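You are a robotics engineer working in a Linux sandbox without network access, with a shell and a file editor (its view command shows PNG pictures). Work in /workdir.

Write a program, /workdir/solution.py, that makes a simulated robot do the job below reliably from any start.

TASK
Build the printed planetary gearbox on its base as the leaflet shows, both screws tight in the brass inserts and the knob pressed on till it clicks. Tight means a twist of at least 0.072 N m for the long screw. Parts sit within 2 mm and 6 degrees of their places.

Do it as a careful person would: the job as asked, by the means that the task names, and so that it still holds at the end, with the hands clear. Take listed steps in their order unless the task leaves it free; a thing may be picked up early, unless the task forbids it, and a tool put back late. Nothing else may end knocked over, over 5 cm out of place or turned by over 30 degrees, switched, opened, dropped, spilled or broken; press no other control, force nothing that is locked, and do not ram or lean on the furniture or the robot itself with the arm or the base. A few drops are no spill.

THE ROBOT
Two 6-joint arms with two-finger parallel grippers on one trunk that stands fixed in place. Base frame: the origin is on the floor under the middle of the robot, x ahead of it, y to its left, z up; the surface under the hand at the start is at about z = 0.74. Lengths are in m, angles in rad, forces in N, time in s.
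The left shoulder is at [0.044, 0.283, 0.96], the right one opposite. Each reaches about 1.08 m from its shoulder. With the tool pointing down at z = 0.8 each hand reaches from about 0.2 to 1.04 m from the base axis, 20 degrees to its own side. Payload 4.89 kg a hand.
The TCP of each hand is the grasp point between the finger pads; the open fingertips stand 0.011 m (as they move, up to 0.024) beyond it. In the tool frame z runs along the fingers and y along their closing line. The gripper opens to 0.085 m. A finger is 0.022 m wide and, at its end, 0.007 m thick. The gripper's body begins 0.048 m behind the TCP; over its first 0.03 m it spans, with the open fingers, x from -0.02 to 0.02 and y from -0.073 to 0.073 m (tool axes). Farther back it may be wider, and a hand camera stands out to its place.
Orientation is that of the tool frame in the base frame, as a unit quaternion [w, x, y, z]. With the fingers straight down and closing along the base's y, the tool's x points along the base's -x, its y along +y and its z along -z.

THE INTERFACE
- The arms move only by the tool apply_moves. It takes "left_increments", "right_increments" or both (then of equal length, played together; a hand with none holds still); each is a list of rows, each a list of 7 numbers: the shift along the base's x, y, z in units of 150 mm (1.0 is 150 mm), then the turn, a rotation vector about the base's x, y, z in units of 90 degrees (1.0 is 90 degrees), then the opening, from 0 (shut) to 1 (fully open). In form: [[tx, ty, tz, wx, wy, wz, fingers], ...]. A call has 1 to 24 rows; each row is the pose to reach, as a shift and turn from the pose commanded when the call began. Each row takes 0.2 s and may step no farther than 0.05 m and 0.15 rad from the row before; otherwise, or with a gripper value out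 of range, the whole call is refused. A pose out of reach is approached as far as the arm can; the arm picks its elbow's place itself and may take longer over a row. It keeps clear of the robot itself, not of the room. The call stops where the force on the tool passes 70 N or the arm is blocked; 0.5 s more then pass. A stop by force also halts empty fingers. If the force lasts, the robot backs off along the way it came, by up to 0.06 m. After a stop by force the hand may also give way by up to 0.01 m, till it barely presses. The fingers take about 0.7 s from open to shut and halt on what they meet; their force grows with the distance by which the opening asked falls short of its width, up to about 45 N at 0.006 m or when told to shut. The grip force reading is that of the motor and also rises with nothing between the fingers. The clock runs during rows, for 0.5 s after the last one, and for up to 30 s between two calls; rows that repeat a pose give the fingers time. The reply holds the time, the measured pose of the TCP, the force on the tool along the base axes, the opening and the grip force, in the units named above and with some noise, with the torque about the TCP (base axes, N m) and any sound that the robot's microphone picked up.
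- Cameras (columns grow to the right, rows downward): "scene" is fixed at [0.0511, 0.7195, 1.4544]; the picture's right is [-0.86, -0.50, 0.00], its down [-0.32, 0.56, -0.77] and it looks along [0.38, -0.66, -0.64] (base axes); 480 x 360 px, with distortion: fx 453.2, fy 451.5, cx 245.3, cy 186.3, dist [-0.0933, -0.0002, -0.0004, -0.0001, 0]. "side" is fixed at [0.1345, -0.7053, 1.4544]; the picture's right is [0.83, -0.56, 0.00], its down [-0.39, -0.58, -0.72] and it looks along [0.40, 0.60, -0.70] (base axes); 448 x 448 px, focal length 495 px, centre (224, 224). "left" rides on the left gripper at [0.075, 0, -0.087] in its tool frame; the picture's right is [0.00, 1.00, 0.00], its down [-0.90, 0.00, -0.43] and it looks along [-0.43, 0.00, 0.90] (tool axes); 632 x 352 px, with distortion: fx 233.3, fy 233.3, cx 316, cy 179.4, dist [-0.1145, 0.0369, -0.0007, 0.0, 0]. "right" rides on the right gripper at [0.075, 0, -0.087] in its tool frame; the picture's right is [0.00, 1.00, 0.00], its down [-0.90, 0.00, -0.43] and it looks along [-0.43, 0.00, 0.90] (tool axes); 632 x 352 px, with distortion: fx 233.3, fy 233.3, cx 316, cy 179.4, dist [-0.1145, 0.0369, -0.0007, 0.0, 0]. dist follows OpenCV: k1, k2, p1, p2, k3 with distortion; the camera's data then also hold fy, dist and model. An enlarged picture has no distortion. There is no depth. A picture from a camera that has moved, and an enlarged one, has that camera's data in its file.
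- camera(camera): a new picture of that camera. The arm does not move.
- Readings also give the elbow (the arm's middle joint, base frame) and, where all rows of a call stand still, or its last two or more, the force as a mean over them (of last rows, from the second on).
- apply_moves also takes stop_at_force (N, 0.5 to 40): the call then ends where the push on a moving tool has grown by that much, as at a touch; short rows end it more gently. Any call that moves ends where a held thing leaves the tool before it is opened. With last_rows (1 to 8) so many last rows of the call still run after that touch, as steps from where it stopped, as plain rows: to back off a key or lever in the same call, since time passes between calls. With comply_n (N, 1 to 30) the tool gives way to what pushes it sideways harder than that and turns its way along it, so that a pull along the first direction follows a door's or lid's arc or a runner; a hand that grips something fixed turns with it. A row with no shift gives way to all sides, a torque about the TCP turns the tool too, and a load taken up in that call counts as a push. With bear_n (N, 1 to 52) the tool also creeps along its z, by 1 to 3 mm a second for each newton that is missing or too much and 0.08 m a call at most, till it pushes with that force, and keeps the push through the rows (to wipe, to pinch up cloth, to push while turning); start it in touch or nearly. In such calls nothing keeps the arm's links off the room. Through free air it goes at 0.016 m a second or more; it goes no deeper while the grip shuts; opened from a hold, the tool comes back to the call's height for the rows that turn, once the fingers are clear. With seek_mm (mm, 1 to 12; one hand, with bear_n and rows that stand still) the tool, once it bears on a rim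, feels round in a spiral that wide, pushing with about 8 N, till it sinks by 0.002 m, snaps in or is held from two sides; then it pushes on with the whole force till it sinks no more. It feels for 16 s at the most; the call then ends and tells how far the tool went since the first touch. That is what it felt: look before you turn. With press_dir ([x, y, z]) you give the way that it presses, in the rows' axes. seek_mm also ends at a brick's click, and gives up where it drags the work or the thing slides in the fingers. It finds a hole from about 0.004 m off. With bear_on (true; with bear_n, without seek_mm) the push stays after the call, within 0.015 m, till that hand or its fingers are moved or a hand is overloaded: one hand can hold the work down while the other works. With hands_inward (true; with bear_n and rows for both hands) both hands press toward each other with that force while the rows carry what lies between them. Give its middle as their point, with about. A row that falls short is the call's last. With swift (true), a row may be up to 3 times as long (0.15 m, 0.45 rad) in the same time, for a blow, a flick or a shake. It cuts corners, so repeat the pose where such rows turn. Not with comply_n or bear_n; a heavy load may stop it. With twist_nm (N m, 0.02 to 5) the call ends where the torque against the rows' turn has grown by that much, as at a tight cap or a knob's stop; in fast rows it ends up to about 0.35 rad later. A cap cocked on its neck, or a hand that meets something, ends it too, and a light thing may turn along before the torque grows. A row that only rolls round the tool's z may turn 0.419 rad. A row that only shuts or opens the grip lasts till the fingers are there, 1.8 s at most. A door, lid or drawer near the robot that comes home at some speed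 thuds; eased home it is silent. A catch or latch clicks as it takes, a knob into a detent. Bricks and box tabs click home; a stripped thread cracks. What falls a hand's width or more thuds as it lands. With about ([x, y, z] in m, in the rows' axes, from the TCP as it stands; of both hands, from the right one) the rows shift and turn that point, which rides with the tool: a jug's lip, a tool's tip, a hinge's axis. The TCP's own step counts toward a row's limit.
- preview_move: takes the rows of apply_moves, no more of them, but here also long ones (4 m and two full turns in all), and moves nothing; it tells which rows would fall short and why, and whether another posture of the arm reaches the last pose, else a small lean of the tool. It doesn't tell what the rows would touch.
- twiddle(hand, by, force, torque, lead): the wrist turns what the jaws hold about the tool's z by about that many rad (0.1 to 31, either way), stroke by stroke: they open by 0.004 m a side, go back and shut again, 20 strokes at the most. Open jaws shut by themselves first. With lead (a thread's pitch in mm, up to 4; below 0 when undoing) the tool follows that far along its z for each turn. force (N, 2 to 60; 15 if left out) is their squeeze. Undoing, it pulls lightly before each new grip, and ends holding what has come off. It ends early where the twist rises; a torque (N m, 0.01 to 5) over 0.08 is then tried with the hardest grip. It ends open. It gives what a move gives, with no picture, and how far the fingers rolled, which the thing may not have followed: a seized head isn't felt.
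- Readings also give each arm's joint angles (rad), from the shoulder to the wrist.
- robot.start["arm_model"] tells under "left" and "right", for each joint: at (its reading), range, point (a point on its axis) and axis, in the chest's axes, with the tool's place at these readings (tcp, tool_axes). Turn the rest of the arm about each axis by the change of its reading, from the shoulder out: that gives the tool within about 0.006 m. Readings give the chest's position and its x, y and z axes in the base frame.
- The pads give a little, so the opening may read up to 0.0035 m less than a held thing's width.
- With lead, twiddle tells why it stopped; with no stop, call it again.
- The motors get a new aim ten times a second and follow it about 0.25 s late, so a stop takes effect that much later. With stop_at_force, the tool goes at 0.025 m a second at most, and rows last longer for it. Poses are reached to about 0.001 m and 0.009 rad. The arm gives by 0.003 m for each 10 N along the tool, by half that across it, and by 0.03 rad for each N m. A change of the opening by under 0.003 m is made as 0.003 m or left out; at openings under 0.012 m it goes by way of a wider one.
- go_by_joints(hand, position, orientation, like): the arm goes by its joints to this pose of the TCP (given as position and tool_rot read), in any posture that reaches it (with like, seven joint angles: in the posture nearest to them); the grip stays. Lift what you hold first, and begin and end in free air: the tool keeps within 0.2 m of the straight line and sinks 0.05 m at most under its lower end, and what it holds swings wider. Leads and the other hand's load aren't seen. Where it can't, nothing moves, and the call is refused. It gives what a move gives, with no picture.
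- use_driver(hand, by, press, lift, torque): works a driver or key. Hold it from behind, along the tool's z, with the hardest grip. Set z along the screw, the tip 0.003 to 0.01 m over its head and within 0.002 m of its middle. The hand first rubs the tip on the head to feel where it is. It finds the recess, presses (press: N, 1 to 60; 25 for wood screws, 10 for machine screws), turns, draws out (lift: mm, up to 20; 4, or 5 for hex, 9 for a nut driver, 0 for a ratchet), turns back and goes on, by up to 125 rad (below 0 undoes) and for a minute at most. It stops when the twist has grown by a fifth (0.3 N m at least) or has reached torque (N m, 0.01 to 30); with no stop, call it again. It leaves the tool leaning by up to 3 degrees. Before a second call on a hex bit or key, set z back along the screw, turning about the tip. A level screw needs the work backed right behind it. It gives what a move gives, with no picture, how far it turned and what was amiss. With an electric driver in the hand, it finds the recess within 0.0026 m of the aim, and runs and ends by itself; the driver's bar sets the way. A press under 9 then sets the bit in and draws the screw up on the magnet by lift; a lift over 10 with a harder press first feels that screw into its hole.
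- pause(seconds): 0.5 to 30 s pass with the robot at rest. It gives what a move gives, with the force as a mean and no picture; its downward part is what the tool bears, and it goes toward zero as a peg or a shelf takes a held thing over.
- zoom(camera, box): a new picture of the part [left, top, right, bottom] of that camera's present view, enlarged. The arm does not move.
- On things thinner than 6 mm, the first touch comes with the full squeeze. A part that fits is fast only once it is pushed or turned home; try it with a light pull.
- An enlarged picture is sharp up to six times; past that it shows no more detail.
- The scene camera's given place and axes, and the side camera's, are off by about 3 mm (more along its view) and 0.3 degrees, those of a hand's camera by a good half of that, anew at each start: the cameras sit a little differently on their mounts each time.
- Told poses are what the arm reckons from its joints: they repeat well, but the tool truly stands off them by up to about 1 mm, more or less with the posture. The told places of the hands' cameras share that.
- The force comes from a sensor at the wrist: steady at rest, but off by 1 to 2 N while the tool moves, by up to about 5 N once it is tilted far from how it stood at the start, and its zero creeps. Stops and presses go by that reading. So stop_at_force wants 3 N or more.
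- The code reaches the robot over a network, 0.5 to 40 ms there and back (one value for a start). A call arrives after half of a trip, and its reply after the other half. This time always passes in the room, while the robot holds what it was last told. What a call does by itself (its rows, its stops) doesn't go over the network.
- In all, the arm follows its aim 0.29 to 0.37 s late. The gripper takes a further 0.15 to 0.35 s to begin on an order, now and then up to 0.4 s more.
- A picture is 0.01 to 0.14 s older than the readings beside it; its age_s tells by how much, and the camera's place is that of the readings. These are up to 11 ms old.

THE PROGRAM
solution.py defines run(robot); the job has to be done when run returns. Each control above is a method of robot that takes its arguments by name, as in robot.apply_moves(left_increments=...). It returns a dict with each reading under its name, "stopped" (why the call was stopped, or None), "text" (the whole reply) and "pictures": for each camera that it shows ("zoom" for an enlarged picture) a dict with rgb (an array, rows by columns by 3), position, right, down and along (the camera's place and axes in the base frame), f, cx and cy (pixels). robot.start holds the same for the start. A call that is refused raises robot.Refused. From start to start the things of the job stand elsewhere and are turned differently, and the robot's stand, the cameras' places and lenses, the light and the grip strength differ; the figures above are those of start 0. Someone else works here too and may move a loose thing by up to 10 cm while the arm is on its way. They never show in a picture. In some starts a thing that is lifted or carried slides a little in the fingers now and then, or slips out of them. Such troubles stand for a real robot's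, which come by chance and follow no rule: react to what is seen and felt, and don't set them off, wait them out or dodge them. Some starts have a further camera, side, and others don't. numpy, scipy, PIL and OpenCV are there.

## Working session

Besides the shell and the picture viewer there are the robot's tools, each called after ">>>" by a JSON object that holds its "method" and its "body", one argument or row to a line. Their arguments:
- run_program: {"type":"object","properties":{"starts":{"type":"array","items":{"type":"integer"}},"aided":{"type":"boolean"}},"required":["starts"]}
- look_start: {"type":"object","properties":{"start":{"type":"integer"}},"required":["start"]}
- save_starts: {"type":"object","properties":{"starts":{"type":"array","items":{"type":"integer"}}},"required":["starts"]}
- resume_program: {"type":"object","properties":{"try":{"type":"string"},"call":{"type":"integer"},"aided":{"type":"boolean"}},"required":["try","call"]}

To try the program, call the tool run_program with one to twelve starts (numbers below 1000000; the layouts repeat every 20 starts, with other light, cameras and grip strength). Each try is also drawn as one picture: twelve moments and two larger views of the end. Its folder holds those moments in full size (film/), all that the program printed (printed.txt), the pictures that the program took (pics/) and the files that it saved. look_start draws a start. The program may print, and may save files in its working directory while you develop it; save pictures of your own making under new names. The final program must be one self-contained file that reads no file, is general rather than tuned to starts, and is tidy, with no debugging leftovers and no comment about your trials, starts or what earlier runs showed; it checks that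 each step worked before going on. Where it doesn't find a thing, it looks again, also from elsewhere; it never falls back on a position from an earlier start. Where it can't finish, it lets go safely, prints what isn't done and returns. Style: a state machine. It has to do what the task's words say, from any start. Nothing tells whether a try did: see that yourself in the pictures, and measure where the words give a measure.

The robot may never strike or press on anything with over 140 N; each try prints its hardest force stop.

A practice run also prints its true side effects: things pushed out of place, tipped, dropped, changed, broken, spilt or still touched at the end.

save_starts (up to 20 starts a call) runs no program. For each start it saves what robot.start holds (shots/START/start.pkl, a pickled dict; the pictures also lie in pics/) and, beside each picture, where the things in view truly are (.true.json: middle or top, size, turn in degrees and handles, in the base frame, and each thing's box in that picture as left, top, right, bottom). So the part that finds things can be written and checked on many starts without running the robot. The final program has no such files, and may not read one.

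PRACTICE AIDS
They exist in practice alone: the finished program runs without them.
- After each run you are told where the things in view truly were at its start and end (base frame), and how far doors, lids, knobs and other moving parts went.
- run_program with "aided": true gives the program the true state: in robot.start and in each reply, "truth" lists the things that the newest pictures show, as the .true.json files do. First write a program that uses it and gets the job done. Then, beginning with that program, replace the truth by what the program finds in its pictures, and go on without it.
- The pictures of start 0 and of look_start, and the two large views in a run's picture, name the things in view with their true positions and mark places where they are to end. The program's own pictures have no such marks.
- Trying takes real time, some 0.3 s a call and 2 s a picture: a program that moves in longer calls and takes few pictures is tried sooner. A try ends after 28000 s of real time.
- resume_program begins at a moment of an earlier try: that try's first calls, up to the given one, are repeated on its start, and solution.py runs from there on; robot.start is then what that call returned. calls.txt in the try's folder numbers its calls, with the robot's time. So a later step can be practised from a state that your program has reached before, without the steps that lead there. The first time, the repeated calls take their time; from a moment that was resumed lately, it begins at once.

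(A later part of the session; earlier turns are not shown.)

```bash
cd /workdir; cat src/f_hand.py src/g_room.py; cat dev/wrap.py
```

```text
# ---------------------------------------------------------------- the hands

DOWN = pose(rotation=np.diag([-1.0, 1.0, -1.0]))
FULL_WIDTH = 0.085


class Trouble(Exception):
    """Something did not go as planned."""


class Slipped(Trouble):
    """The held thing has left the fingers."""


def tip_length(width):
    """How far the fingertips stand beyond the TCP at this opening."""
    return np.sqrt(0.0575 ** 2 - (width / 2 - 0.0055) ** 2) - 0.033


def pointing_down(position, yaw=0.0):
    return pose(position) @ spin(yaw) @ DOWN


def finger_shape(width):
    """The fingers as they block the camera's sight, in the tool's frame."""
    half, tip = width / 2 / MM, tip_length(width) / MM
    shape = Shape()
    for side in (-1, 1):
        shape.box(11.5, 4.2, tip - 38, tip + 0.5, (0, side * (half + 3.5)))
        shape.box(9, 4, tip - 38, tip - 5, (0, side * (half + 10)))
        shape.box(18, 16, tip - 70, tip - 37, (0, side * (half + 14)))
    return shape


def hand_points(width):
    """Points on the hand's surface in the tool's frame, each with the relative margin it needs."""
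    half, tip = width / 2, tip_length(width)
    rows = [(x, half + y, tip, 1) for x in np.linspace(-0.011, 0.011, 6) for y in (0, 0.0035, 0.007)]
    rows += [(x, half + 0.013, tip - 0.006, 1) for x in np.linspace(-0.008, 0.008, 5)]
    rows += [(x, half + y, tip - 0.02, 1) for x in (-0.011, 0, 0.011) for y in (0, 0.007, 0.014)]
    rows += [(x, half + y, tip - 0.04, 1.5) for x in (-0.016, 0, 0.016) for y in (0, 0.012, 0.025)]
    rows += [(x, y, -0.048, 2) for x in (-0.02, 0, 0.02) for y in (0.01, 0.035)]
    rows += [(x, 0.07, -0.07 + 0.45 * width, 2) for x in (-0.013, 0.013)]
    rows += [(x, y, -0.074, 2) for x in (-0.062, -0.04, 0.065, 0.085) for y in (0.005, 0.023)]
    rows += [(0.102, y, -0.088, 2) for y in (0.005, 0.023)]
    rows += [(0.04 * np.cos(a), 0.04 * np.sin(a), z, 2) for a in (0.3, 1.1, 2.0, 2.8) for z in (-0.095, -0.19)]
    rows = np.array(rows)
    return np.vstack([rows, rows * (1, -1, 1, 1)])


class Hand:
    """One arm with its gripper and its camera."""

    def __init__(self, robot, name):
        self.robot, self.name = robot, name
        self.side = 1 if name == "left" else -1
        self.read(robot.start)
        self.aim, self.opening = self.tool, FULL_WIDTH
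        self.shoulder = np.add(robot.start["chest position"], robot.start["arm_model"][name]["point"][0])
        self.lens = robot.start["pictures"][name]
        self.seat = inverse(self.tool) @ camera_pose(self.lens)
        self.mount = np.zeros(7)

    def read(self, reply):
        w, x, y, z = reply[self.name + "_tool_rot"]
        self.tool = pose(reply[self.name + "_position"], Rotation.from_quat([x, y, z, w]).as_matrix())
        self.width = reply[self.name + "_width"]
        self.force = np.array(reply.get(self.name + "_mean force", reply[self.name + "_force"]))
        self.text = reply["text"]

    def heading(self, tool):
        """The tool's yaw, counted so that it runs through the wrist's range without a jump."""
        middle = -0.5 * self.side
        return middle + wrap(yaw_of(tool @ DOWN) - middle)

    def wrist(self, tool):
        """For a tool pose: the arm's pan, the direction across its plane and its first wrist joint."""
        centre = carry(tool, -0.242 * UP)
        x, y, _ = centre - self.shoulder
        pan = np.arctan2(y, x) + self.side * np.arcsin(min(0.134 / np.hypot(x, y), 1))
        across = np.array([-np.sin(pan), np.cos(pan), 0])
        return pan, across, centre - 0.1 * unit(np.cross(tool[:3, 2], across))

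    def reaches(self, tool):
        pan, across, joint = self.wrist(tool)
        out, up = (joint - self.shoulder) @ np.cross(across, UP), joint[2] - self.shoulder[2]
        return (0.135 < np.hypot(out, up) < 0.805 and out > 0.03 and abs(tool[:3, 2] @ across) < 0.85
                and abs(self.heading(tool) - pan) < 2.7)

    def body(self, tool, width):
        """Points on the hand and the wrist's housings for a tool pose, with their relative margins."""
        rows = hand_points(width)
        _, across, joint = self.wrist(tool)
        housing = [(*(joint + self.side * s * across + r * np.cross(across, UP) - 0.043 * UP), 2)
                   for s in np.linspace(-0.03, 0.17, 7) for r in (-0.025, 0.025)]
        return np.vstack([np.column_stack([carry(tool, rows[:, :3]), rows[:, 3]]), housing])

    def line(self, start, goal, step=0.04):
        """Poses from one tool pose to another, at most a step apart."""
        yaws = np.array([self.heading(start), self.heading(goal)])
        leans = np.array([swing(-start[:3, 2]), swing(-goal[:3, 2])])
        places = np.array([start[:3, 3], goal[:3, 3]])
        angle = abs(yaws[1] - yaws[0]) + np.linalg.norm(leans[1] - leans[0])
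        count = max(1, int(np.ceil(max(np.linalg.norm(places[1] - places[0]) / step, angle / 0.135))))
        return [pose(mix @ places, turn(mix @ leans)) @ spin(mix @ yaws) @ DOWN
                for mix in np.linspace((1, 0), (0, 1), count + 1)[1:]]

    def play(self, poses, **options):
        """Moves the tool through the poses. Returns whether it got through without a stop."""
        for first in range(0, len(poses), 24):
            batch = poses[first:first + 24]
            rows = [[*((p[:3, 3] - self.aim[:3, 3]) / 0.15), *(turn_vector(p @ inverse(self.aim)) / (np.pi / 2)),
                     self.opening / FULL_WIDTH] for p in batch]
            reply = self.robot.apply_moves(**{self.name + "_increments": np.array(rows).tolist()}, **options)
            self.read(reply)
            self.aim = batch[-1]
            if reply["stopped"]:
                self.aim = min(batch, key=lambda p: np.linalg.norm(p - self.tool))
                self.aim = shift(z=(self.tool - self.aim)[2, 3]) @ self.aim
                if "held thing" in reply["stopped"]:
                    raise Slipped("it left the fingers")
                return False
        return True

    def go(self, *goals, step=0.04, **options):
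        """Moves along straight lines through the goals and comes to rest. Returns whether it got there."""
        poses = [self.aim]
        for goal in goals:
            poses += self.line(poses[-1], goal, step)
        arrived = self.play(poses[1:] + poses[-1:] * 2, **options)
        error = self.tool - self.aim
        if np.linalg.norm(self.force) < 2.5 and (np.linalg.norm(error[:3, 3]) > 1.5 * MM
                                                 or np.linalg.norm(error[:3, :3]) > 0.025):
            self.aim = self.tool
        return arrived and np.linalg.norm(error[:3, 3]) < 12 * MM

    def set_fingers(self, width):
        self.opening = min(width, FULL_WIDTH)
        self.play([self.aim] * 3)

    def settle(self, goal, point, tolerance, tries=6):
        """Nudges the tool until a point of its frame stands, seen from above, where the goal has it."""
        wanted = carry(goal, point)
        for attempt in range(tries):
            error = wanted - carry(self.tool, point)
            if np.hypot(*error[:2]) < tolerance * (1 + attempt / 6):
                return
            aim = pose(0.7 * error) @ self.aim
            self.play([shift(z=2 * MM) @ aim, aim, aim, aim])

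    def look(self, point, span, blinds=()):
        """An enlarged picture around a point that is about the span high there."""
        lens, (rows, columns) = self.lens, self.lens["rgb"].shape[:2]
        x, y, depth = carry(inverse(self.tool @ self.seat), point)
        square = (x * x + y * y) / depth ** 2
        focal = lens["f"] * (1 + np.dot(lens.get("dist", (0, 0))[:2], (square, square ** 2)))
        zoom = np.clip(rows * depth / (span * lens["f"]), 1.3, 6)
        half = np.array([columns, rows]) / zoom / 2
        middle = np.clip(np.array([x, y]) / depth * focal + (lens["cx"], lens["cy"]), half, (columns, rows) - half)
        picture = self.robot.zoom(camera=self.name, box=[*(middle - half).tolist(), *(middle + half).tolist()])
        return View(picture["pictures"]["zoom"], self.mount, [(finger_shape(self.width), self.tool), *blinds])


# ---------------------------------------------------------------- keeping clear

class Thing:
    def __init__(self, kind, place):
        self.kind, self.place = kind, place

    @property
    def middle(self):
        return carry(self.place, self.kind.middle)

    @property
    def top(self):
        return carry(self.place, UP * self.kind.height)

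    @property
    def blind(self):
        return self.kind.shape, self.place


class Room:
    """Heights over the table: of the known things, and a cautious guess for whatever else is seen."""

    CELL = 1 * MM
    RADII = np.repeat([0, 1, 2, 3, 4.5, 6, 8, 10], 10) * MM
    STENCIL = RADII[:, None] * np.array([(np.cos(a), np.sin(a)) for a in np.arange(80) * 0.64])

    def __init__(self, survey, things):
        points = area_points(self.CELL, TABLE)
        bare = np.zeros(points.shape[:2], np.uint8)
        for index, view in enumerate(survey.views):
            bare |= np.nan_to_num(survey.colour(index, "table", view.project(points))) > 0.5
        bare = cv2.morphologyEx(bare, cv2.MORPH_OPEN, np.ones((5, 5)))
        _, labels, stats, _ = cv2.connectedComponentsWithStats(bare)
        top = np.argwhere(labels == 1 + stats[1:, cv2.CC_STAT_AREA].argmax())[:, ::-1]
        table = np.zeros_like(bare)
        cv2.fillConvexPoly(table, cv2.convexHull(np.vstack([top, top + (0, len(bare))]).astype(np.int32)), 1)
        self.other = np.zeros(bare.shape, np.float32)
        known = cv2.dilate(self.heights(things), np.ones((13, 13))) > 0
        inside = cv2.distanceTransform(table & (1 - bare) & ~known, cv2.DIST_L2, 3) * self.CELL
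        self.other = np.where(inside > 2 * MM, TABLE + np.minimum(3 * inside, 0.26), 0).astype(np.float32)

    def heights(self, things):
        heights = self.other.copy()
        for thing in things:
            for hull in thing.kind.shape.hulls():
                points = carry(thing.place, hull)
                cells = np.round((points[:, :2] - AREA[0]) / self.CELL).astype(np.int32)
                low = np.maximum(cells.min(0), 0)
                patch = heights[low[0]:max(cells[:, 0].max() + 1, 0), low[1]:max(cells[:, 1].max() + 1, 0)]
                if patch.size:
                    solid = np.zeros(patch.shape, np.float32)
                    cv2.fillConvexPoly(solid, cv2.convexHull((cells - low)[:, ::-1].copy()), points[:, 2].max())
                    np.maximum(patch, solid, out=patch)
        return heights

    def clearance(self, heights, rows):
        """How far (to 12 mm) the points could shift sideways without touching; below 0 if they touch."""
        margin = rows[:, 3:]
        spots = rows[:, None, :2] + self.STENCIL * margin[..., None]
        cells = np.clip(np.round((spots - AREA[0]) / self.CELL).astype(int), 0, np.array(heights.shape) - 1)
        ground = np.maximum(heights[cells[..., 0], cells[..., 1]], TABLE)
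        hits = ground > rows[:, 2:3] - (margin - 1) * 6 * MM
        if hits[:, 0].any():
            return -hits[:, 0].sum() * MM
        return self.RADII[hits.any(0)].min() if hits.any() else 12 * MM


"""dev wrapper: logs calls and fits, saves overlays and the state at every transition"""
import sys, os, time, pickle, traceback, io, copyreg
sys.path.insert(0,'/workdir/dev')
import dv; from dv import G, np, cv2, show, overlay, mont
class Proxy:
    def __init__(s,robot,n=0): s._r=robot; s.n=n; s.start=robot.start; s.Refused=robot.Refused; s.t=0
    def __getattr__(s,name):
        f=getattr(s._r,name)
        def call(**k):
            r=f(**k); s.n+=1; s.t=r.get('t',s.t)
            extra=[l for l in r['text'].split('\n') if l and not l.startswith(('t:','left','right','chest'))]
            extra=[l for l in extra if 'by as much as was asked' not in l]
            if name!='zoom' and extra: print('      #%d %s: %s'%(s.n,name,' | '.join(extra)[:400]))
            return r
        return call
KINDS={v.name:v for v in vars(G).values() if isinstance(v,G.Kind)}
class Pick(pickle.Pickler):
    def persistent_id(s,o):
        if isinstance(o,Proxy): return 'robot'
        if isinstance(o,G.Kind): return 'kind:'+o.name
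        if isinstance(o,G.Room):
            if not hasattr(o,'_file'):
                o._file='room%d.pkl'%s.n; pickle.dump({k:v for k,v in vars(o).items()},open(o._file,'wb'))
            return 'room:'+o._file
def unpick(path,robot):
    class U(pickle.Unpickler):
        def persistent_load(s,p):
            if p=='robot': return robot
            if p.startswith('kind:'): return KINDS[p[5:]]
            r=G.Room.__new__(G.Room); r.__dict__.update(pickle.load(open(os.path.join(os.path.dirname(path),p[5:]),'rb'))); del r._file; return r
    return U(open(path,'rb')).load()
def instrument(R,verbose=1):
    shots=[]; depth=[0]
    def logged(name,fn,get):
        def f(*a,**k):
            depth[0]+=1
            try: out=fn(*a,**k)
            finally: depth[0]-=1
            if depth[0]==0:
                shape,views,place=get(a,k); caller=sys._getframe(1).f_code.co_name
                d=(out[0][:3,3]-place[:3,3])*1e3
                print('    %-14s #%d %s share %.2f  moved %5.2f %5.2f %5.2f'%(caller,R.n,show(out[0]),out[1],*d))
                for v in views[-2:]:
                    im=overlay(v,shape,out[0],crop=250); cv2.putText(im,'%d %s %.2f'%(R.n,caller[:13],out[1]),(2,12),0,0.42,(0,255,255),1,cv2.LINE_AA); shots.append(im)
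            return out
        return f
    def quiet(fn):
        def f(*a,**k):
            depth[0]+=1
            try: return fn(*a,**k)
            finally: depth[0]-=1
        return f
    G.fit=logged('fit',G.fit,lambda a,k:(a[0],a[1],a[2]))
    G.locate=logged('locate',G.locate,lambda a,k:(k.get('shape') or (a[5] if len(a)>5 else a[0].shape),a[1],a[2]))
    G.calibrate=quiet(G.calibrate); G.Survey.measure=quiet(G.Survey.measure)
    play=G.Hand.play
    def logplay(s,poses,**o):
        ok=False
        try:
            ok=play(s,poses,**o); return ok
        finally:
            f=sys._getframe(1); names=[]
            while f and len(names)<2 and f.f_code.co_filename.endswith('_all.py'): names.append(f.f_code.co_name); f=f.f_back
            if verbose>1 or (verbose and (o or not ok or 'travel' not in names)) :
                e=(s.tool[:3,3]-poses[-1][:3,3])*1e3
                print('      %-20s #%d %s %s err %5.1f %5.1f %5.1f F %5.1f %5.1f %5.1f w %.1f %s'%('<'.join(names),R.n,s.name[0],show(s.tool@G.DOWN),*e,*s.force,s.width*1e3,'' if ok else 'STOP'))
    G.Hand.play=logplay
    return shots
def main(robot,resume=None,stop=None,verbose=1,hook=None):
    out=sys.stdout; sys.stdout=open('log.txt','w',buffering=1); err=''
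    print(os.getcwd()); R=Proxy(robot); shots=instrument(R,verbose); t0=time.time(); c0=time.process_time()
    if resume:
        state,B,R.n=unpick(resume,R)
    else: state,B='start',G.Builder(R)
    if hook: state=hook(B,state) or state
    for name,fn in list(vars(G.Builder).items()):
        if name in STATES:
            def mk(name,fn):
                def f(self):
                    if stop and stop(self,name): raise KeyboardInterrupt
                    with open('state%04d.pkl'%R.n,'wb') as fh:
                        p=Pick(fh); p.n=R.n; p.dump((name,self,R.n))
                    print('== %s [%s] call %d t=%.0f real %.0f'%(name,G.STEPS[min(self.index,len(G.STEPS)-1)].name,R.n,R.t,time.time()-t0))
                    out=fn(self)
                    if name in('start','calibrate'):
                        if name=='start':
                            for t in self.things(): print('   ',t.kind.name,show(t.place))
                        else: print('    mount',self.hand.name,self.hand.mount*1e3,show(self.base.place))
                    return out
                return f
            setattr(G.Builder,name,mk(name,fn))
    try: B.run(state)
    except KeyboardInterrupt: print('stopped as asked')
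    except Exception as e: traceback.print_exc(file=sys.stdout); err=repr(e)[:150]
    for k in range(0,len(shots),30): mont(shots[k:k+30],'fits%d.jpg'%(k//30),6)
    msg='END index %d calls %d real %.0f cpu %.0f %s'%(B.index,R.n,time.time()-t0,time.process_time()-c0,err)
    print(msg); sys.stdout=out; print(msg)
STATES={'recover','tighten','press','start','calibrate','choose','pick','carry','insert','release','check','finish'}
```

```bash
cd /workdir; cat src/h_build.py
```

```text
# ---------------------------------------------------------------- the job

class Step:
    """One part to build in.

    seat: height (mm) of its lower end over the table when it is home
    entry: how far (mm) above its seat it may first touch
    spot: where (mm) it stands on the base, or the number of a carrier's pin
    twist: how far (rad) it may be turned to and fro to make it go in
    """

    def __init__(self, name, kind, seat, entry, spot=(0, 0), twist=0.0):
        self.name, self.kind, self.spot, self.twist = name, kind, spot, twist
        self.seat, self.entry = seat * MM, entry * MM


def planets(stage, seat):
    return [Step(f"planet {pin + 1} of stage {stage}", PLANET, seat, 11, pin) for pin in range(3)]


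STEPS = [
    Step("the bearing in the base", BEARING, 26, 4),
    Step("the output carrier", OUTPUT_CARRIER, 17, 16),
    *planets(1, 41),
    *(Step(f"dowel {n + 1}", DOWEL, 10, 20, spot) for n, spot in enumerate(DOWEL_HOLES)),
    Step("the lower ring", RING, 30, 58, twist=0.02),
    Step("the middle carrier", MIDDLE_CARRIER, 41, 12, twist=0.25),
    *planets(2, 62),
    Step("the upper ring", RING, 54, 34, twist=0.02),
    Step("the sun gear", SUN, 62, 12, twist=0.25),
    Step("the cover", COVER, 78, 26, twist=0.02),
    Step("the bearing in the cover", BEARING, 82, 22),
    *(Step(f"screw {n + 1}", SCREW, 29, 57, spot) for n, spot in enumerate(INSERTS)),
    *(Step(f"tightening screw {n + 1}", DRIVER, 0, 0, spot) for n, spot in enumerate(INSERTS)),
    Step("the knob", KNOB, 92, 12),
]
SURVEY_STATIONS = [(x, y) for x, way in ((0.575, 1), (0.335, -1)) for y in (-0.48, -0.25, 0.0, 0.2)[::way]]
HOVER = 0.075
TOOTH = np.pi / 6


class Builder:
    """The state machine. Each state is a method that returns the name of the next state."""

    def __init__(self, robot):
        self.robot = robot
        self.left, self.right = Hand(robot, "left"), Hand(robot, "right")
        self.hand = self.right
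        self.base = None
        self.fixtures = {}   # the rack, the board, the driver and its block
        self.loose = []      # parts that wait to be built in
        self.built = []      # parts that are home
        self.room = None
        self.index = 0
        self.part = None     # the part being worked on
        self.grasp = None    # its pose in the tool's frame while it is held
        self.goal = None

    @property
    def step(self):
        return STEPS[self.index]

    # ------------------------------------------------------------ getting about

    def things(self):
        return [self.base, *self.fixtures.values(), *self.loose, *self.built]

    def heights(self, without=None):
        return self.room.heights([thing for thing in self.things() if thing is not without])

    def clearance(self, heights, hand, tool, width):
        rows = hand.body(tool, width)
        if self.grasp is not None:
            held = carry(tool @ self.grasp, np.vstack(self.part.kind.shape.hulls()))
            rows = np.vstack([rows, np.column_stack([held, np.full(len(held), 2)])])
        return self.room.clearance(heights, rows)

    def travel(self, goal):
        """Takes the hand up, across and down to a pose, as low as is clear of everything."""
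        hand, heights = self.hand, self.heights(self.part if self.grasp is not None else None)
        lowest = max(hand.aim[2, 3], goal[2, 3])
        for level in [lowest, *np.arange(lowest + 0.03, 1.15, 0.03)]:
            ends = [shift(z=level - end[2, 3]) @ end for end in (hand.aim, goal)]
            if all(self.clearance(heights, hand, tool, hand.width) >= 8 * MM for tool in hand.line(*ends, 0.02)):
                break
        if not hand.go(*ends, goal, step=0.04 if self.grasp is None else 0.025):
            raise Trouble("the hand did not get to its place")

    def clear_above(self, tool):
        """The pose, raised until the hand is well clear there."""
        heights = self.heights(self.part if self.grasp is not None else None)
        while tool[2, 3] < 1.1 and self.clearance(heights, self.hand, tool, self.hand.width) < 8 * MM:
            tool = shift(z=0.015) @ tool
        return tool

    def look_down(self, point, yaw, span, blinds=()):
        """A picture from straight above a point, or as nearly so as the arm reaches."""
        hand = self.hand
        height = max(point[2] + 0.085, 0.86)
        tools = [self.clear_above(pointing_down((*point[:2], height), yaw) @ shift(x, y))
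                 for x, y in ((-0.075, 0), (-0.04, 0.05), (-0.04, -0.05), (0, 0.06), (0, -0.06), (0.04, 0))]
        self.travel(min(tools, key=lambda tool: (not hand.reaches(tool), tool[2, 3] > tools[0][2, 3] - 0.04
                                                 and tool is not tools[0])))
        return hand.look(point, span, blinds)

    def park(self, hand):
        raised = shift(z=max(1.13 - hand.aim[2, 3], 0)) @ hand.aim
        hand.go(raised, pointing_down((0.35, 0.68 * hand.side, 1.15)))

    def use(self, hand):
        if hand is not self.hand:
            self.park(self.hand)
            self.hand = hand

    # ------------------------------------------------------------ learning the table

    def take_survey(self):
        self.use(self.right)
        hand, views = self.hand, []
        hand.go(shift(z=1.12 - hand.aim[2, 3]) @ hand.aim)
        for x, y in SURVEY_STATIONS:
            hand.go(pointing_down((x, y, 1.12)))
            views.append(hand.look(np.array([x + 0.006, y, TABLE]), 0.43))
        return Survey(views)

    def take_stock(self, survey):
        """Notes where the fixtures and the parts still to be built in are."""
        for kind in (RACK, DRIVER):
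            self.fixtures[kind] = Thing(kind, survey.find(kind, 1)[0][0])
        foot = shift(*self.fixtures[DRIVER].top[:2], TABLE)
        turns = [foot @ spin(angle) for angle in np.arange(0, np.pi, 0.06)]
        self.fixtures[BLOCK] = Thing(BLOCK, survey.measure(BLOCK, turns, 6 * MM)[0])
        self.loose = []
        for kind in (BEARING, OUTPUT_CARRIER, MIDDLE_CARRIER, PLANET, RING, SUN, COVER, KNOB):
            count = sum(step.kind is kind for step in STEPS[self.index:])
            if count:
                self.loose += [Thing(kind, place) for place, _ in survey.find(kind, count)[:count]]
        rack = self.fixtures[RACK].place
        self.loose += [Thing(kind, rack @ shift(x * MM, 0, 6 * MM))
                       for kind, x in zip((DOWEL, DOWEL, SCREW, SCREW), RACK_SLOTS)]
        bearing = next(thing for thing in self.loose if thing.kind is BEARING)
        boards = [shift(*bearing.top[:2], TABLE) @ spin(angle) @ shift(62 * MM, side * 28 * MM)
                  for angle in np.arange(0, 2 * np.pi, 0.05) for side in (-1, 1)]
        self.fixtures[BOARD] = Thing(BOARD, survey.measure(BOARD, boards, 1.5 * MM)[0])
        self.room = Room(survey, self.things())

    def start(self):
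        self.right.go(shift(z=1.12 - self.right.aim[2, 3]) @ self.right.aim)
        self.park(self.left)
        survey = self.take_survey()
        self.base = Thing(BASE, survey.find(BASE, 1)[0][0])
        self.take_stock(survey)
        return "calibrate"

    def calibrate(self):
        """Finds out how the hand's camera truly sits, from views of the gearbox."""
        hand, views = self.hand, []
        self.move_stack(shift(z=TABLE - self.base.place[2, 3]) @ self.base.place)
        top = max((thing.top for thing in (self.base, *self.built) if thing.kind in (BASE, RING, COVER)),
                  key=lambda point: point[2])
        for yaw, back, height in ((0, -0.075, 0.13), (0, 0.02, 0.09), (0.7, 0, 0.18), (1.4, -0.06, 0.1), (-1, 0, 0.1)):
            self.travel(self.clear_above(pointing_down(top + UP * height, -hand.side * yaw) @ shift(back)))
            views.append(hand.look(top, 0.1))
        hand.mount, place = calibrate(views, self.stack_shape(), self.base.place)
        self.move_stack(place)
        return "choose"

    # ------------------------------------------------------------ taking a part

    def grip_width(self, kind):
        return max(kind.width + (12 if kind.period else 8) * MM, 14 * MM)

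    def grasps(self, thing):
        """Tool poses that would grip the thing, each with how far (rad) it leans against its axis."""
        kind, place = thing.kind, thing.place
        if kind.period == np.pi / 2:
            frames = [place @ spin(k * np.pi / 2) for k in range(4)]
        elif tilt_of(place) > 0.12:
            level = pose(place[:3, 3], turn(swing(place[:3, 2])))
            frames = [level @ spin(np.arctan2(place[1, 2], place[0, 2]) + k * np.pi + extra)
                      for k in range(2) for extra in (0, -0.3, 0.3)]
        else:
            frames = [pose(place[:3, 3]) @ spin(angle) for angle in np.arange(24) * np.pi / 12]
        for frame, lean in itertools.product(frames, (0, -0.15, 0.15, -0.3, 0.3)):
            back = tip_length(kind.width) - (kind.middle[2] - kind.tips) + 6 * MM * abs(lean)
            yield frame @ pose(kind.middle, turn([0, lean, 0])) @ DOWN @ shift(z=-back), abs(lean)

    def best_grasp(self, thing, hands):
        """The cost, hand and tool pose of the best way to grip a thing."""
        heights, width, options = self.heights(thing), self.grip_width(thing.kind), []
        for (tool, lean), hand in itertools.product(self.grasps(thing), hands):
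            if hand.reaches(tool) and hand.reaches(tool @ shift(z=-HOVER)):
                room = min(self.clearance(heights, hand, tool @ shift(z=-back), width) for back in (0, 0.03))
                cost = (12 * lean + 0.5 * abs(hand.heading(tool) + 0.3 * hand.side) + (hand is not self.right)
                        + (20 - room / MM if room <= 0 else 12 * MM / room))
                options.append((cost, hand, tool))
        return min(options, key=lambda option: option[0], default=(np.inf, None, None))

    def choose(self):
        if self.index == len(STEPS):
            return "finish"
        if self.step.kind is DRIVER:
            return "tighten"
        parts = [thing for thing in self.loose if thing.kind is self.step.kind]
        plans = [(*self.best_grasp(thing, (self.left, self.right)), thing) for thing in parts]
        _, hand, self.approach, self.part = min(plans, key=lambda plan: plan[0] + 3 * (plan[1] is not self.hand))
        self.use(hand)
        return "pick" if hand.mount.any() else "calibrate"

    def pick(self):
        hand, part, kind = self.hand, self.part, self.part.kind
        hand.opening = self.grip_width(kind)
        blinds = [self.fixtures[RACK].blind] if kind in (DOWEL, SCREW) else []
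        span = kind.width * 1.4 + 0.03
        views = [self.look_down(part.top, hand.heading(self.approach), span, blinds)]
        self.travel(self.approach @ shift(z=-HOVER))
        views.append(hand.look(part.middle, span + kind.height / 3, blinds))
        doubt = doubts(5, 3, 0.01 if blinds else 0.3, 0.1 if kind.period else 0)
        place, share = locate(kind, views, part.place, doubt)
        if share < kind.sure:
            raise Trouble("the part is not where it was")
        part.place = upright(place @ pose(kind.middle)) @ pose(-kind.middle) if tilt_of(place) < 0.1 else place
        if kind.teeth:
            part.place, plain = to_tooth(kind, views, part.place)
            print('        teeth', [(round(np.degrees(yaw_of(to_tooth(kind,[v],part.place)[0])),1),round(to_tooth(kind,[v],part.place)[1],2)) for v in views])
        tool = min((tool for tool, _ in self.grasps(part)),
                   key=lambda tool: np.linalg.norm(turn_vector(tool @ inverse(self.approach))))
        near = tool @ shift(z=-(kind.height - kind.tips + 4 * MM))
        hand.go(near)
        hand.settle(near, UP * tip_length(kind.width), 0.5 * MM)
        if not hand.go(shift(*(hand.aim - near)[:2, 3]) @ tool, step=3 * MM, stop_at_force=5):
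            raise Trouble("the fingers met something")
        hand.set_fingers(kind.width - 3 * MM if kind is BEARING else 0)
        if not -4 * MM < hand.width - kind.width < 2 * MM:
            raise Trouble("the fingers did not close on the part")
        self.grasp = inverse(hand.tool) @ part.place
        self.grasp[1, 3] -= carry(self.grasp, kind.middle)[1]
        hand.go(shift(z=0.04) @ hand.aim, step=8 * MM)
        hand.go(shift(z=0.035) @ hand.aim, step=0.02)
        self.measure_grasp()
        return "carry"

    def measure_grasp(self):
        """Measures how the part sits in the fingers."""
        hand, kind = self.hand, self.part.kind
        held = hand.tool @ self.grasp
        view = hand.look(carry(held, UP * kind.height / 2), kind.width * 1.1 + kind.height * 0.7 + 0.015)
        place, share = fit(kind.shape, [view], held, doubts(1, 0.3, 0.03, 0.1 if kind.period else 0),
                           pivot=kind.middle)
        self.grasp = inverse(hand.tool) @ place

    # ------------------------------------------------------------ building it in

    def last(self, *kinds):
        return next((thing for thing in reversed(self.built) if thing.kind in kinds), None)

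    def stack_shape(self):
        """The base with those of its parts that cannot turn or shift on it."""
        shape, back = BASE.shape, inverse(self.base.place)
        for thing in self.built:
            offset = carry(back, thing.place[:3, 3])
            if thing.kind in (BEARING, RING, COVER):
                shape = shape.plus(thing.kind.shape, offset * UP)
            elif thing.kind in (OUTPUT_CARRIER, MIDDLE_CARRIER):
                shape = shape.plus(Shape().cylinder(23, 16, 35), offset * UP)
        return shape

    def move_stack(self, place):
        change = place @ inverse(self.base.place)
        for thing in (self.base, *self.built):
            thing.place = change @ thing.place

    def seat_of(self, step):
        if step.kind is PLANET:
            carrier_place = self.last(OUTPUT_CARRIER, MIDDLE_CARRIER).place
            x, y, _ = carry(inverse(self.base.place) @ carrier_place, np.r_[PINS[step.spot], 0] * MM)
            return self.base.place @ shift(x, y, step.seat)
        return self.base.place @ shift(step.spot[0] * MM, step.spot[1] * MM, step.seat)

    def measure_stack(self):
        """Looks at the gearbox and brings its pose and that of its top carrier up to date."""
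        centre = carry(self.base.place, UP * max(0.03, self.step.seat))
        view = self.hand.look(centre, 0.1, [(self.part.kind.shape, self.hand.tool @ self.grasp)])
        place, share = locate(BASE, [view], self.base.place, doubts(3, 0.1, 0, 0.02), shape=self.stack_shape())
        if share < 0.3:
            raise Trouble("the gearbox is not where it was")
        self.move_stack(place)
        if self.step.kind is PLANET:
            top = self.last(OUTPUT_CARRIER, MIDDLE_CARRIER)
            shape = top.kind.shape
            for pin in range(self.step.spot):
                shape = shape.plus(PLANET.shape, np.r_[PINS[pin], 0] * MM + UP * (top.kind.height - 11 * MM))
            top.place, share = locate(top.kind, [view], top.place, doubts(2, 0.1, 0.002, 0.5), 2 * MM, shape)
            for pin in range(self.step.spot):
                self.built[pin - self.step.spot].place = self.seat_of(STEPS[self.index - self.step.spot + pin])

    def turns_at(self, step):
        """The poses at its seat that the step's part may take. Gears are turned so that their teeth mesh."""
        seat, kind = self.seat_of(step), step.kind
        first, pitch = 0, np.pi / 2 if kind.period == np.pi / 2 else np.pi / 24
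        if kind in (PLANET, MIDDLE_CARRIER, SUN):
            driven = yaw_of(inverse(self.base.place) @ self.last(OUTPUT_CARRIER, MIDDLE_CARRIER).place)
            first, pitch = (TOOTH / 2 - 2 * driven if kind is PLANET else 4 * driven), TOOTH
        return [seat @ spin(first + angle) for angle in np.arange(0, 2 * np.pi - 1e-6, pitch)]

    def best_goal(self):
        """The part's pose at its seat, turned the way that leaves the hand the most room."""
        hand, kind = self.hand, self.part.kind
        heights, options = self.heights(self.part), []
        for goal in self.turns_at(self.step):
            tool = goal @ inverse(self.grasp)
            if hand.reaches(tool) and hand.reaches(shift(z=0.1) @ tool):
                room = self.room.clearance(heights, hand.body(shift(z=0.5 * MM) @ tool, self.free_width()))
                cost = 0.5 * abs(hand.heading(tool) + 0.3 * hand.side) + (20 - room / MM if room <= 0 else 12 * MM / room)
                if kind is MIDDLE_CARRIER:
                    cost += 8 * abs(wrap(yaw_of(inverse(self.base.place) @ goal) - np.pi / 4 - np.pi / 6, np.pi / 3))
                options.append((cost, goal))
        return min(options, key=lambda option: option[0])[1]

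    def free_width(self):
        return max(self.part.kind.width + 5 * MM, 12.5 * MM)

    def carry(self):
        hand, step = self.hand, self.step
        self.goal = self.best_goal()
        back = max(self.part.kind.width / 2 - 8 * MM, 0)
        self.travel(self.clear_above(shift(z=step.entry + 0.045) @ self.goal @ inverse(self.grasp) @ shift(-back)))
        self.measure_grasp()
        self.measure_stack()
        self.goal = min(self.turns_at(step), key=lambda goal: np.linalg.norm(goal - self.goal))
        return "insert"

    def height_left(self):
        return (self.hand.tool @ self.grasp - self.goal)[2, 3]

    def insert(self):
        hand, step, kind = self.hand, self.step, self.part.kind
        above = shift(z=step.entry + 3 * MM) @ self.goal @ inverse(self.grasp)
        hand.go(above, step=0.02)
        hand.settle(above, self.grasp[:3, 3], 0.3 * MM)
        home = shift(z=-step.entry - 8 * MM) @ hand.aim
        for attempt in range(6):
            hand.go(home, step=1.5 * MM, stop_at_force=5)
            left = self.height_left()
            print('        left %.2f'%(left*1e3))
            if left < (2.9 if kind is BEARING else 1.2) * MM:
                return "release"
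            if kind is KNOB and left < 9 * MM:
                hand.play([hand.aim] * 12, bear_n=35)
                print('        left %.2f'%(self.height_left()*1e3))
                hand.aim = shift(z=-0.3 * MM * hand.force[2]) @ hand.tool
                hand.go(hand.tool, step=3 * MM)
                return "release"
            if kind is BEARING and attempt == 0:
                hand.play([hand.aim] * 4, bear_n=8, seek_mm=2)
                hand.aim = shift(z=-0.3 * MM * hand.force[2]) @ hand.tool
                hand.go(hand.tool)
                print('        left %.2f'%(self.height_left()*1e3))
                if self.height_left() < 2.9 * MM:
                    return "release"
                continue
            radius = (0.6 + 0.3 * attempt) * MM
            press = shift(z=hand.tool[2, 3] - 1.0 * MM - home[2, 3]) @ home
            pivot = pose((press @ self.grasp)[:3, 3])
            hand.play([shift(*(radius * np.sin(t / 2) * np.array([np.cos(2 * t + attempt), np.sin(2 * t + attempt)])))
                       @ pivot @ spin(step.twist * np.sin(t)) @ inverse(pivot) @ press
                       for t in np.linspace(0, 2 * np.pi, 24)])
        hand.look(self.base.top + UP * 0.04, 0.12)
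        raise Trouble("it did not go in")

    def release(self):
        hand = self.hand
        self.part.place, self.grasp = self.goal, None
        hand.set_fingers(self.free_width())
        if self.part.kind is BEARING:
            return "press"
        hand.go(shift(z=0.03) @ hand.aim, step=8 * MM)
        hand.go(shift(z=0.03) @ hand.aim)
        return "check"

    def press(self):
        hand, part = self.hand, self.part
        down = pointing_down(part.top + UP * tip_length(12.5 * MM), hand.heading(hand.aim))
        hand.go(shift(z=6 * MM) @ down, step=5 * MM)
        hand.set_fingers(12.5 * MM)
        hand.go(shift(z=-5 * MM) @ down, step=1.5 * MM, stop_at_force=5)
        print('        touch %.2f'%((hand.tool-down)[2,3]*1e3))
        hand.go(shift(z=-5 * MM) @ hand.aim, step=2 * MM)
        print('        pressed %.2f'%((hand.tool-down)[2,3]*1e3))
        hand.go(shift(z=0.06) @ down, step=0.02)
        return "check"

    def check(self):
        hand, part, kind = self.hand, self.part, self.part.kind
        view = hand.look(part.top, kind.width * 1.3 + 0.03, [thing.blind for thing in (self.base, *self.built)])
        place, share = locate(kind, [view], part.place, doubts(0.3, 3, 0.02, 0.3 if kind.period else 0), 2 * MM)
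        if kind.teeth:
            print('        teeth off', np.degrees(yaw_of(inverse(part.place)@to_tooth(kind,[view],place)[0])))
        if kind in (OUTPUT_CARRIER, MIDDLE_CARRIER):
            part.place = upright(place)
        self.loose.remove(part)
        self.built.append(part)
        self.index += 1
        return "choose"

    def tighten(self):
        hand = self.hand
        screw = [t for t in self.built if t.kind is SCREW][INSERTS.index(self.step.spot)]
        hand.opening = 0.017
        view = self.look_down(screw.top, 0, 0.06)
        hand.go(pointing_down(screw.top + UP * 0.07, 0))
        view2 = hand.look(screw.top, 0.06)
        place, share = locate(SCREW, [view, view2], screw.place, doubts(1, 5, 0.01, 0), 2 * MM, Shape().cylinder(4.5, 61, 64, ANY).rim(4.5, 64).rim(3.6, 65))
        tool = pointing_down(carry(place, UP * 0.0613) + UP * tip_length(0.009), 0)
        hand.go(shift(z=0.008) @ tool)
        hand.settle(shift(z=0.008) @ tool, UP * 0.024, 0.3 * MM)
        hand.go(shift(z=-0.008) @ hand.aim, step=2 * MM, stop_at_force=5)
        for k in range(4):
            r = self.robot.twiddle(hand=hand.name, by=15, force=30, torque=0.2, lead=0.8)
            print(r['text']); hand.read(r)
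            if 'twist' in r['text'] or 'tight' in r['text']:
                break
        hand.aim = hand.tool
        hand.opening = 0.02
        hand.go(shift(z=0.06) @ hand.aim, step=0.02)
        view2 = hand.look(screw.top, 0.06)
        place, share = locate(SCREW, [view2], screw.place, doubts(0.2, 5, 0.01, 0), 2 * MM, Shape().cylinder(4.5, 61, 64, ANY).rim(4.5, 64).rim(3.6, 65))
        self.index += 1
        return "choose"

    def finish(self):
        self.park(self.hand)
        return None

    def run(self, state="start"):
        troubles = 0
        while state:
            try:
                state = getattr(self, state)()
            except Trouble as trouble:
                print('!!! TROUBLE', state, self.step.name, trouble)
                troubles += 1
                if troubles > 4 or 'go in' in str(trouble):
                    raise
                state = "recover"

    def recover(self):
        hand = self.hand
        self.grasp = None
        hand.set_fingers(self.grip_width(self.part.kind))
        hand.go(shift(z=0.08) @ hand.aim)
        hand.set_fingers(FULL_WIDTH)
        survey = self.take_survey()
        kind = self.part.kind
        if kind in (DOWEL, SCREW):
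            return "choose"
        others = [t for t in self.loose if t.kind is kind]
        found = [(p, m) for p, m in survey.find(kind, len(others) + 3) if apart(p, self.base.place) > 0.035]
        print('   found', [(np.round(p[:3, 3] * 1e3), round(m, 2)) for p, m in found])
        self.loose = [t for t in self.loose if t.kind is not kind] + [Thing(kind, p) for p, _ in found[:len(others)]]
        self.room = Room(survey, self.things())
        return "choose"


def run(robot):
    Builder(robot).run()
```

```bash
cd /workdir; ls start0/pics pics v | head -60; cat tools/lg.sh; cat tools/p.py; cat dev/exp19.py
```

```text
pics:

start0/pics:
000_left.json
000_left.png
000_right.json
000_right.png
000_scene.json
000_scene.png
000_side.json
000_side.png

v:
a.jpg
c4.png
c5.png
c7.png
c8.png
m.png
m0.png
m2.png
o.png
s21.png
#!/bin/bash
# compact log view
grep -v "stopped in row.*force on the tool changed" /workdir/runs/$1/log.txt | sed 's/  */ /g; s/\[ /[/' | cut -c1-${2:-150}
import sys; sys.path.insert(0,'/workdir/dev')
from m5 import *
run=sys.argv[1]; calls=list(map(int,sys.argv[2:]))
mont([picof(run,c) for c in calls],'/workdir/v/a.jpg',2,1,calls)
import sys, os, json, re; sys.path.insert(0,'/workdir/dev')
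from dv import G, np, show
from gearbox import *
import wrap as W
START=int(os.getcwd().split('start')[-1])
def reachmap(robot):
    B=G.Builder(robot); out=[]
    B.right.go(shift(z=1.12-B.right.aim[2,3])@B.right.aim); B.park(B.left)
    first=True
    for hand in (B.right,B.left):
        B.use(hand); s=hand.side
        hand.go(pointing_down((0.45,0.25*s,1.12)))
        def prev(poses):
            rows=[[*((p[:3,3]-hand.aim[:3,3])/0.15),*(turn_vector(p@inverse(hand.aim))/(np.pi/2)),1] for p in poses]
            r=robot.preview_move(**{hand.name+'_increments':np.array(rows).tolist()}); return r
        for z in ((0.77,0.87,1.0,1.12) if s<0 else (0.87,)):
            for x in (0.15,0.2,0.25,0.3,0.35,0.42,0.5,0.6):
                ps=[pointing_down((x,s*(0.7-0.05*k),z)) for k in range(24)]
                r=prev(ps)
                if first: print({k:v for k,v in r.items() if k!='text'}); first=False
                out.append(dict(hand=hand.name,poses=[p.tolist() for p in ps],text=r['text']))
        if s<0:
          for x,y in ((0.3,-0.1),(0.45,0.0),(0.45,-0.25),(0.3,0.1)):
            for yaw in (0,0.8,1.57,-0.8,-1.57,2.5):
              for sign in (1,-1):
                ps=[pose((x,y,0.77))@spin(yaw)@pose(rotation=turn([0,sign*k*0.1,0]))@DOWN for k in range(14)]
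                r=prev(ps); out.append(dict(hand=hand.name,poses=[p.tolist() for p in ps],text=r['text']))
    json.dump(out,open('reach.json','w'))
def torque(B,n=4):
    v=[B.robot.pause(seconds=0.5)[B.hand.name+'_torque'][2] for _ in range(n)]
    return np.round(v,3)
def roll(B,angle,lead=0.8e-3,**o):
    hand=B.hand; n=int(np.ceil(abs(angle)/0.4)); a0=hand.aim
    ps=[shift(z=lead*angle*k/n/2/np.pi)@a0@spin(-angle*k/n) for k in range(1,n+1)]
    rows=[[*((p[:3,3]-a0[:3,3])/0.15),*(-a0[:3,2]*angle*k/n/(np.pi/2)),hand.opening/FULL_WIDTH] for k,p in enumerate(ps,1)]
    r=B.robot.apply_moves(**{hand.name+'_increments':np.array(rows+rows[-1:]).tolist()},**o); hand.read(r)
    hand.aim=ps[-1] if not r['stopped'] else hand.tool
    print('   roll',round(angle,2),show(hand.tool@DOWN),hand.force,r[hand.name+'_torque'],'w',hand.width,r[hand.name+'_finger_force'],r['stopped'],'t',r['t'])
    return r['stopped']
def over_screw(B):
    hand=B.hand
    screw=[t for t in B.built if t.kind is SCREW][INSERTS.index(B.step.spot)]
    hand.opening=0.017
    view=B.look_down(screw.top,0,0.06)
    hand.go(pointing_down(screw.top+UP*0.07,0))
    view2=hand.look(screw.top,0.06)
    place,share=G.locate(SCREW,[view,view2],screw.place,doubts(1,5,0.01,0),2*MM,Shape().cylinder(4.5,61,64,ANY).rim(4.5,64).rim(3.6,65))
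    return screw,place
def strokes(B):
    hand=B.hand; screw,place=over_screw(B)
    tool=pointing_down((*place[:2,3],0.8305+tip_length(0.009)),0)
    hand.go(shift(z=0.008)@tool); hand.settle(shift(z=0.008)@tool,UP*0.024,0.3*MM)
    hand.go(shift(z=-0.008)@hand.aim,step=2*MM,stop_at_force=5)
    roll(B,2.0,0); print('zero',torque(B))
    for k in range(14):
        hand.set_fingers(0)
        stop=roll(B,-3.6,twist_nm=0.05)
        if stop: break
        hand.set_fingers(0.016)
        back=3.6
        roll(B,back,0)
        if hand.tool[2,3]-tip_length(0.009)<0.8268: hand.go(shift(z=0.0005)@hand.aim)
    print('held',torque(B))
    hand.set_fingers(0.016); print('zero',torque(B))
    hand.go(pointing_down(hand.aim[:3,3],0.8)); print('zero',torque(B))
    hand.set_fingers(0); print('gripped',torque(B))
    for k in range(10): roll(B,-0.07,0); print(torque(B,3))
    for k in range(3): roll(B,-0.3,0); print(torque(B,3))
    hand.set_fingers(0.016); print('zero',torque(B))
    hand.set_fingers(0); print('gripped',torque(B))
    for k in range(8): roll(B,0.05,0); print(torque(B,3))
    hand.set_fingers(0.016); print('zero',torque(B))
    r=B.robot.twiddle(hand=hand.name,by=6,force=30,torque=0.2,lead=0.8); hand.read(r); hand.aim=hand.tool
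    hand.opening=0.02; hand.go(shift(z=0.06)@hand.aim,step=0.02); hand.look(screw.top,0.06)
def driver(B):
    hand=B.hand; screw,place=over_screw(B)
    B.part=B.fixtures[DRIVER]; _,h,B.approach=B.best_grasp(B.part,[hand]); print(show(B.approach@DOWN))
    G.Builder.pick(B); home=hand.tool@B.grasp
    hand.go(shift(z=0.05)@hand.aim); held=hand.tool@B.grasp
    hand.look(carry(held,UP*0.04),0.08); hand.look(carry(held,UP*0.2),0.12); hand.look(B.fixtures[BLOCK].top,0.12)
    goal=shift(*place[:2,3],0.86)@spin(yaw_of(held))@inverse(B.grasp)
    hand.go(shift(z=goal[2,3]-hand.aim[2,3]+0.02)@hand.aim,shift(z=0.02)@goal,goal,step=0.025)
    hand.look(screw.top,0.06)
    hand.go(shift(z=-0.09)@hand.aim,step=2.5*MM,stop_at_force=4)
    print('touch',show(hand.tool@B.grasp)); hand.go(shift(z=0.006)@hand.tool); hand.look(screw.top,0.06)
    for k in range(2):
        r=B.robot.use_driver(hand=hand.name,by=60,press=10,lift=4,torque=0.15); hand.read(r); hand.aim=hand.tool
        print(r['text']); hand.look(screw.top,0.06)
    hand.go(shift(z=0.05)@hand.aim); hand.look(screw.top,0.06)
    top=home@inverse(B.grasp)
    hand.go(shift(z=hand.aim[2,3]-top[2,3])@top,top,step=0.025)
    hand.go(shift(z=-0.08)@top,step=3*MM,stop_at_force=6); hand.set_fingers(0.06); B.grasp=None
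    hand.go(shift(z=0.08)@hand.aim)
def screws(robot,second):
    S=G.STEPS; keep=[s for s in S if s.kind in (DOWEL,RING,COVER,SCREW,DRIVER)]
    def hook(B,state):
        take=G.Builder.take_stock
        def ts(self,survey): take(self,survey); S[:]=keep
        G.Builder.take_stock=ts
        def tighten(self):
            (strokes if self.step.spot==INSERTS[0] else second)(self); self.index+=1; return 'choose'
        G.Builder.tighten=tighten
    W.main(robot,hook=hook)
def rings(robot):
    def core(B):
        B.measure_grasp(); B.measure_stack()
        top=B.last(OUTPUT_CARRIER,MIDDLE_CARRIER); shape=top.kind.shape
        for pin in range(3): shape=shape.plus(PLANET.shape,np.r_[PINS[pin],0]*MM+UP*(top.kind.height-11*MM))
        view=B.hand.look(top.top,0.07,[(B.part.kind.shape,B.hand.tool@B.grasp)])
        top.place,share=G.locate(top.kind,[view],top.place,doubts(2,0.1,0.002,0.5),2*MM,shape)
        print('    carrier offset',(top.place-B.base.place)[:2,3]*1e3,'yaw',np.degrees(yaw_of(inverse(B.base.place)@top.place)))
        return top
    old=G.Builder.insert
    def insert(B):
        if B.step.kind is not RING: return old(B)
        hand,step=B.hand,B.step; hover=hand.aim; gate=(23 if step.seat<0.04 else 20)*MM
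        plan=[0.5,0.8,1.1,1.1,1.4,0]; k=0; failed=False
        for trial in range(11):
            top=core(B); B.goal=min(B.turns_at(step),key=lambda g:np.linalg.norm(g-B.goal))
            r=0 if failed else plan[k]; a=yaw_of(top.place)+k*2*np.pi/3+np.pi
            if not failed: k+=1
            t0=B.goal@inverse(B.grasp); above=shift(z=step.entry+3*MM)@t0
            hand.go(above,step=0.02); hand.settle(above,B.grasp[:3,3],0.4*MM)
            for i in range(3):
                if hand.go(shift(z=gate+3*MM-step.entry-3*MM)@above,step=2.5*MM,stop_at_force=5): break
                hand.go(shift(z=0.003)@hand.tool)
            off=np.r_[(top.place-B.goal)[:2,3]+r*MM*np.array([np.cos(a),np.sin(a)]),gate+2.5*MM]
            hand.go(shift(*off)@t0); hand.settle(shift(*off)@t0,B.grasp[:3,3],0.25*MM,4)
            rel=lambda:carry(inverse(top.place),(hand.tool@B.grasp)[:3,3])[:2]*1e3
            e0=rel(); start=hand.aim; hand.go(shift(z=-3.5*MM)@start,step=1*MM); e1=rel(); f1=hand.force[2]
            ok=hand.go(shift(z=-10*MM)@start,step=1*MM,stop_at_force=3)
            print('  TRIAL r',r,'rel',e0,e1,rel(),'F',f1,hand.force[2],'below top %.1f'%((gate-B.height_left())*1e3),'OK' if ok else 'BLOCKED')
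            failed=not ok
            if ok and k>=len(plan):
                hand.go(shift(z=-gate)@hand.aim,step=2*MM,stop_at_force=5); print('   left',B.height_left()*1e3); return 'release'
            hand.go(shift(z=step.entry+5*MM-B.height_left())@hand.aim,step=5*MM); hand.go(hover,step=0.02)
        raise Trouble('it did not go in')
    G.Builder.insert=insert
    W.main(robot,stop=lambda B,name:B.step.kind is COVER)
def run(robot):
    if START==10: reachmap(robot)
    elif START==0: screws(robot,driver)
    elif START==20: screws(robot,strokes)
    else: rings(robot)
```

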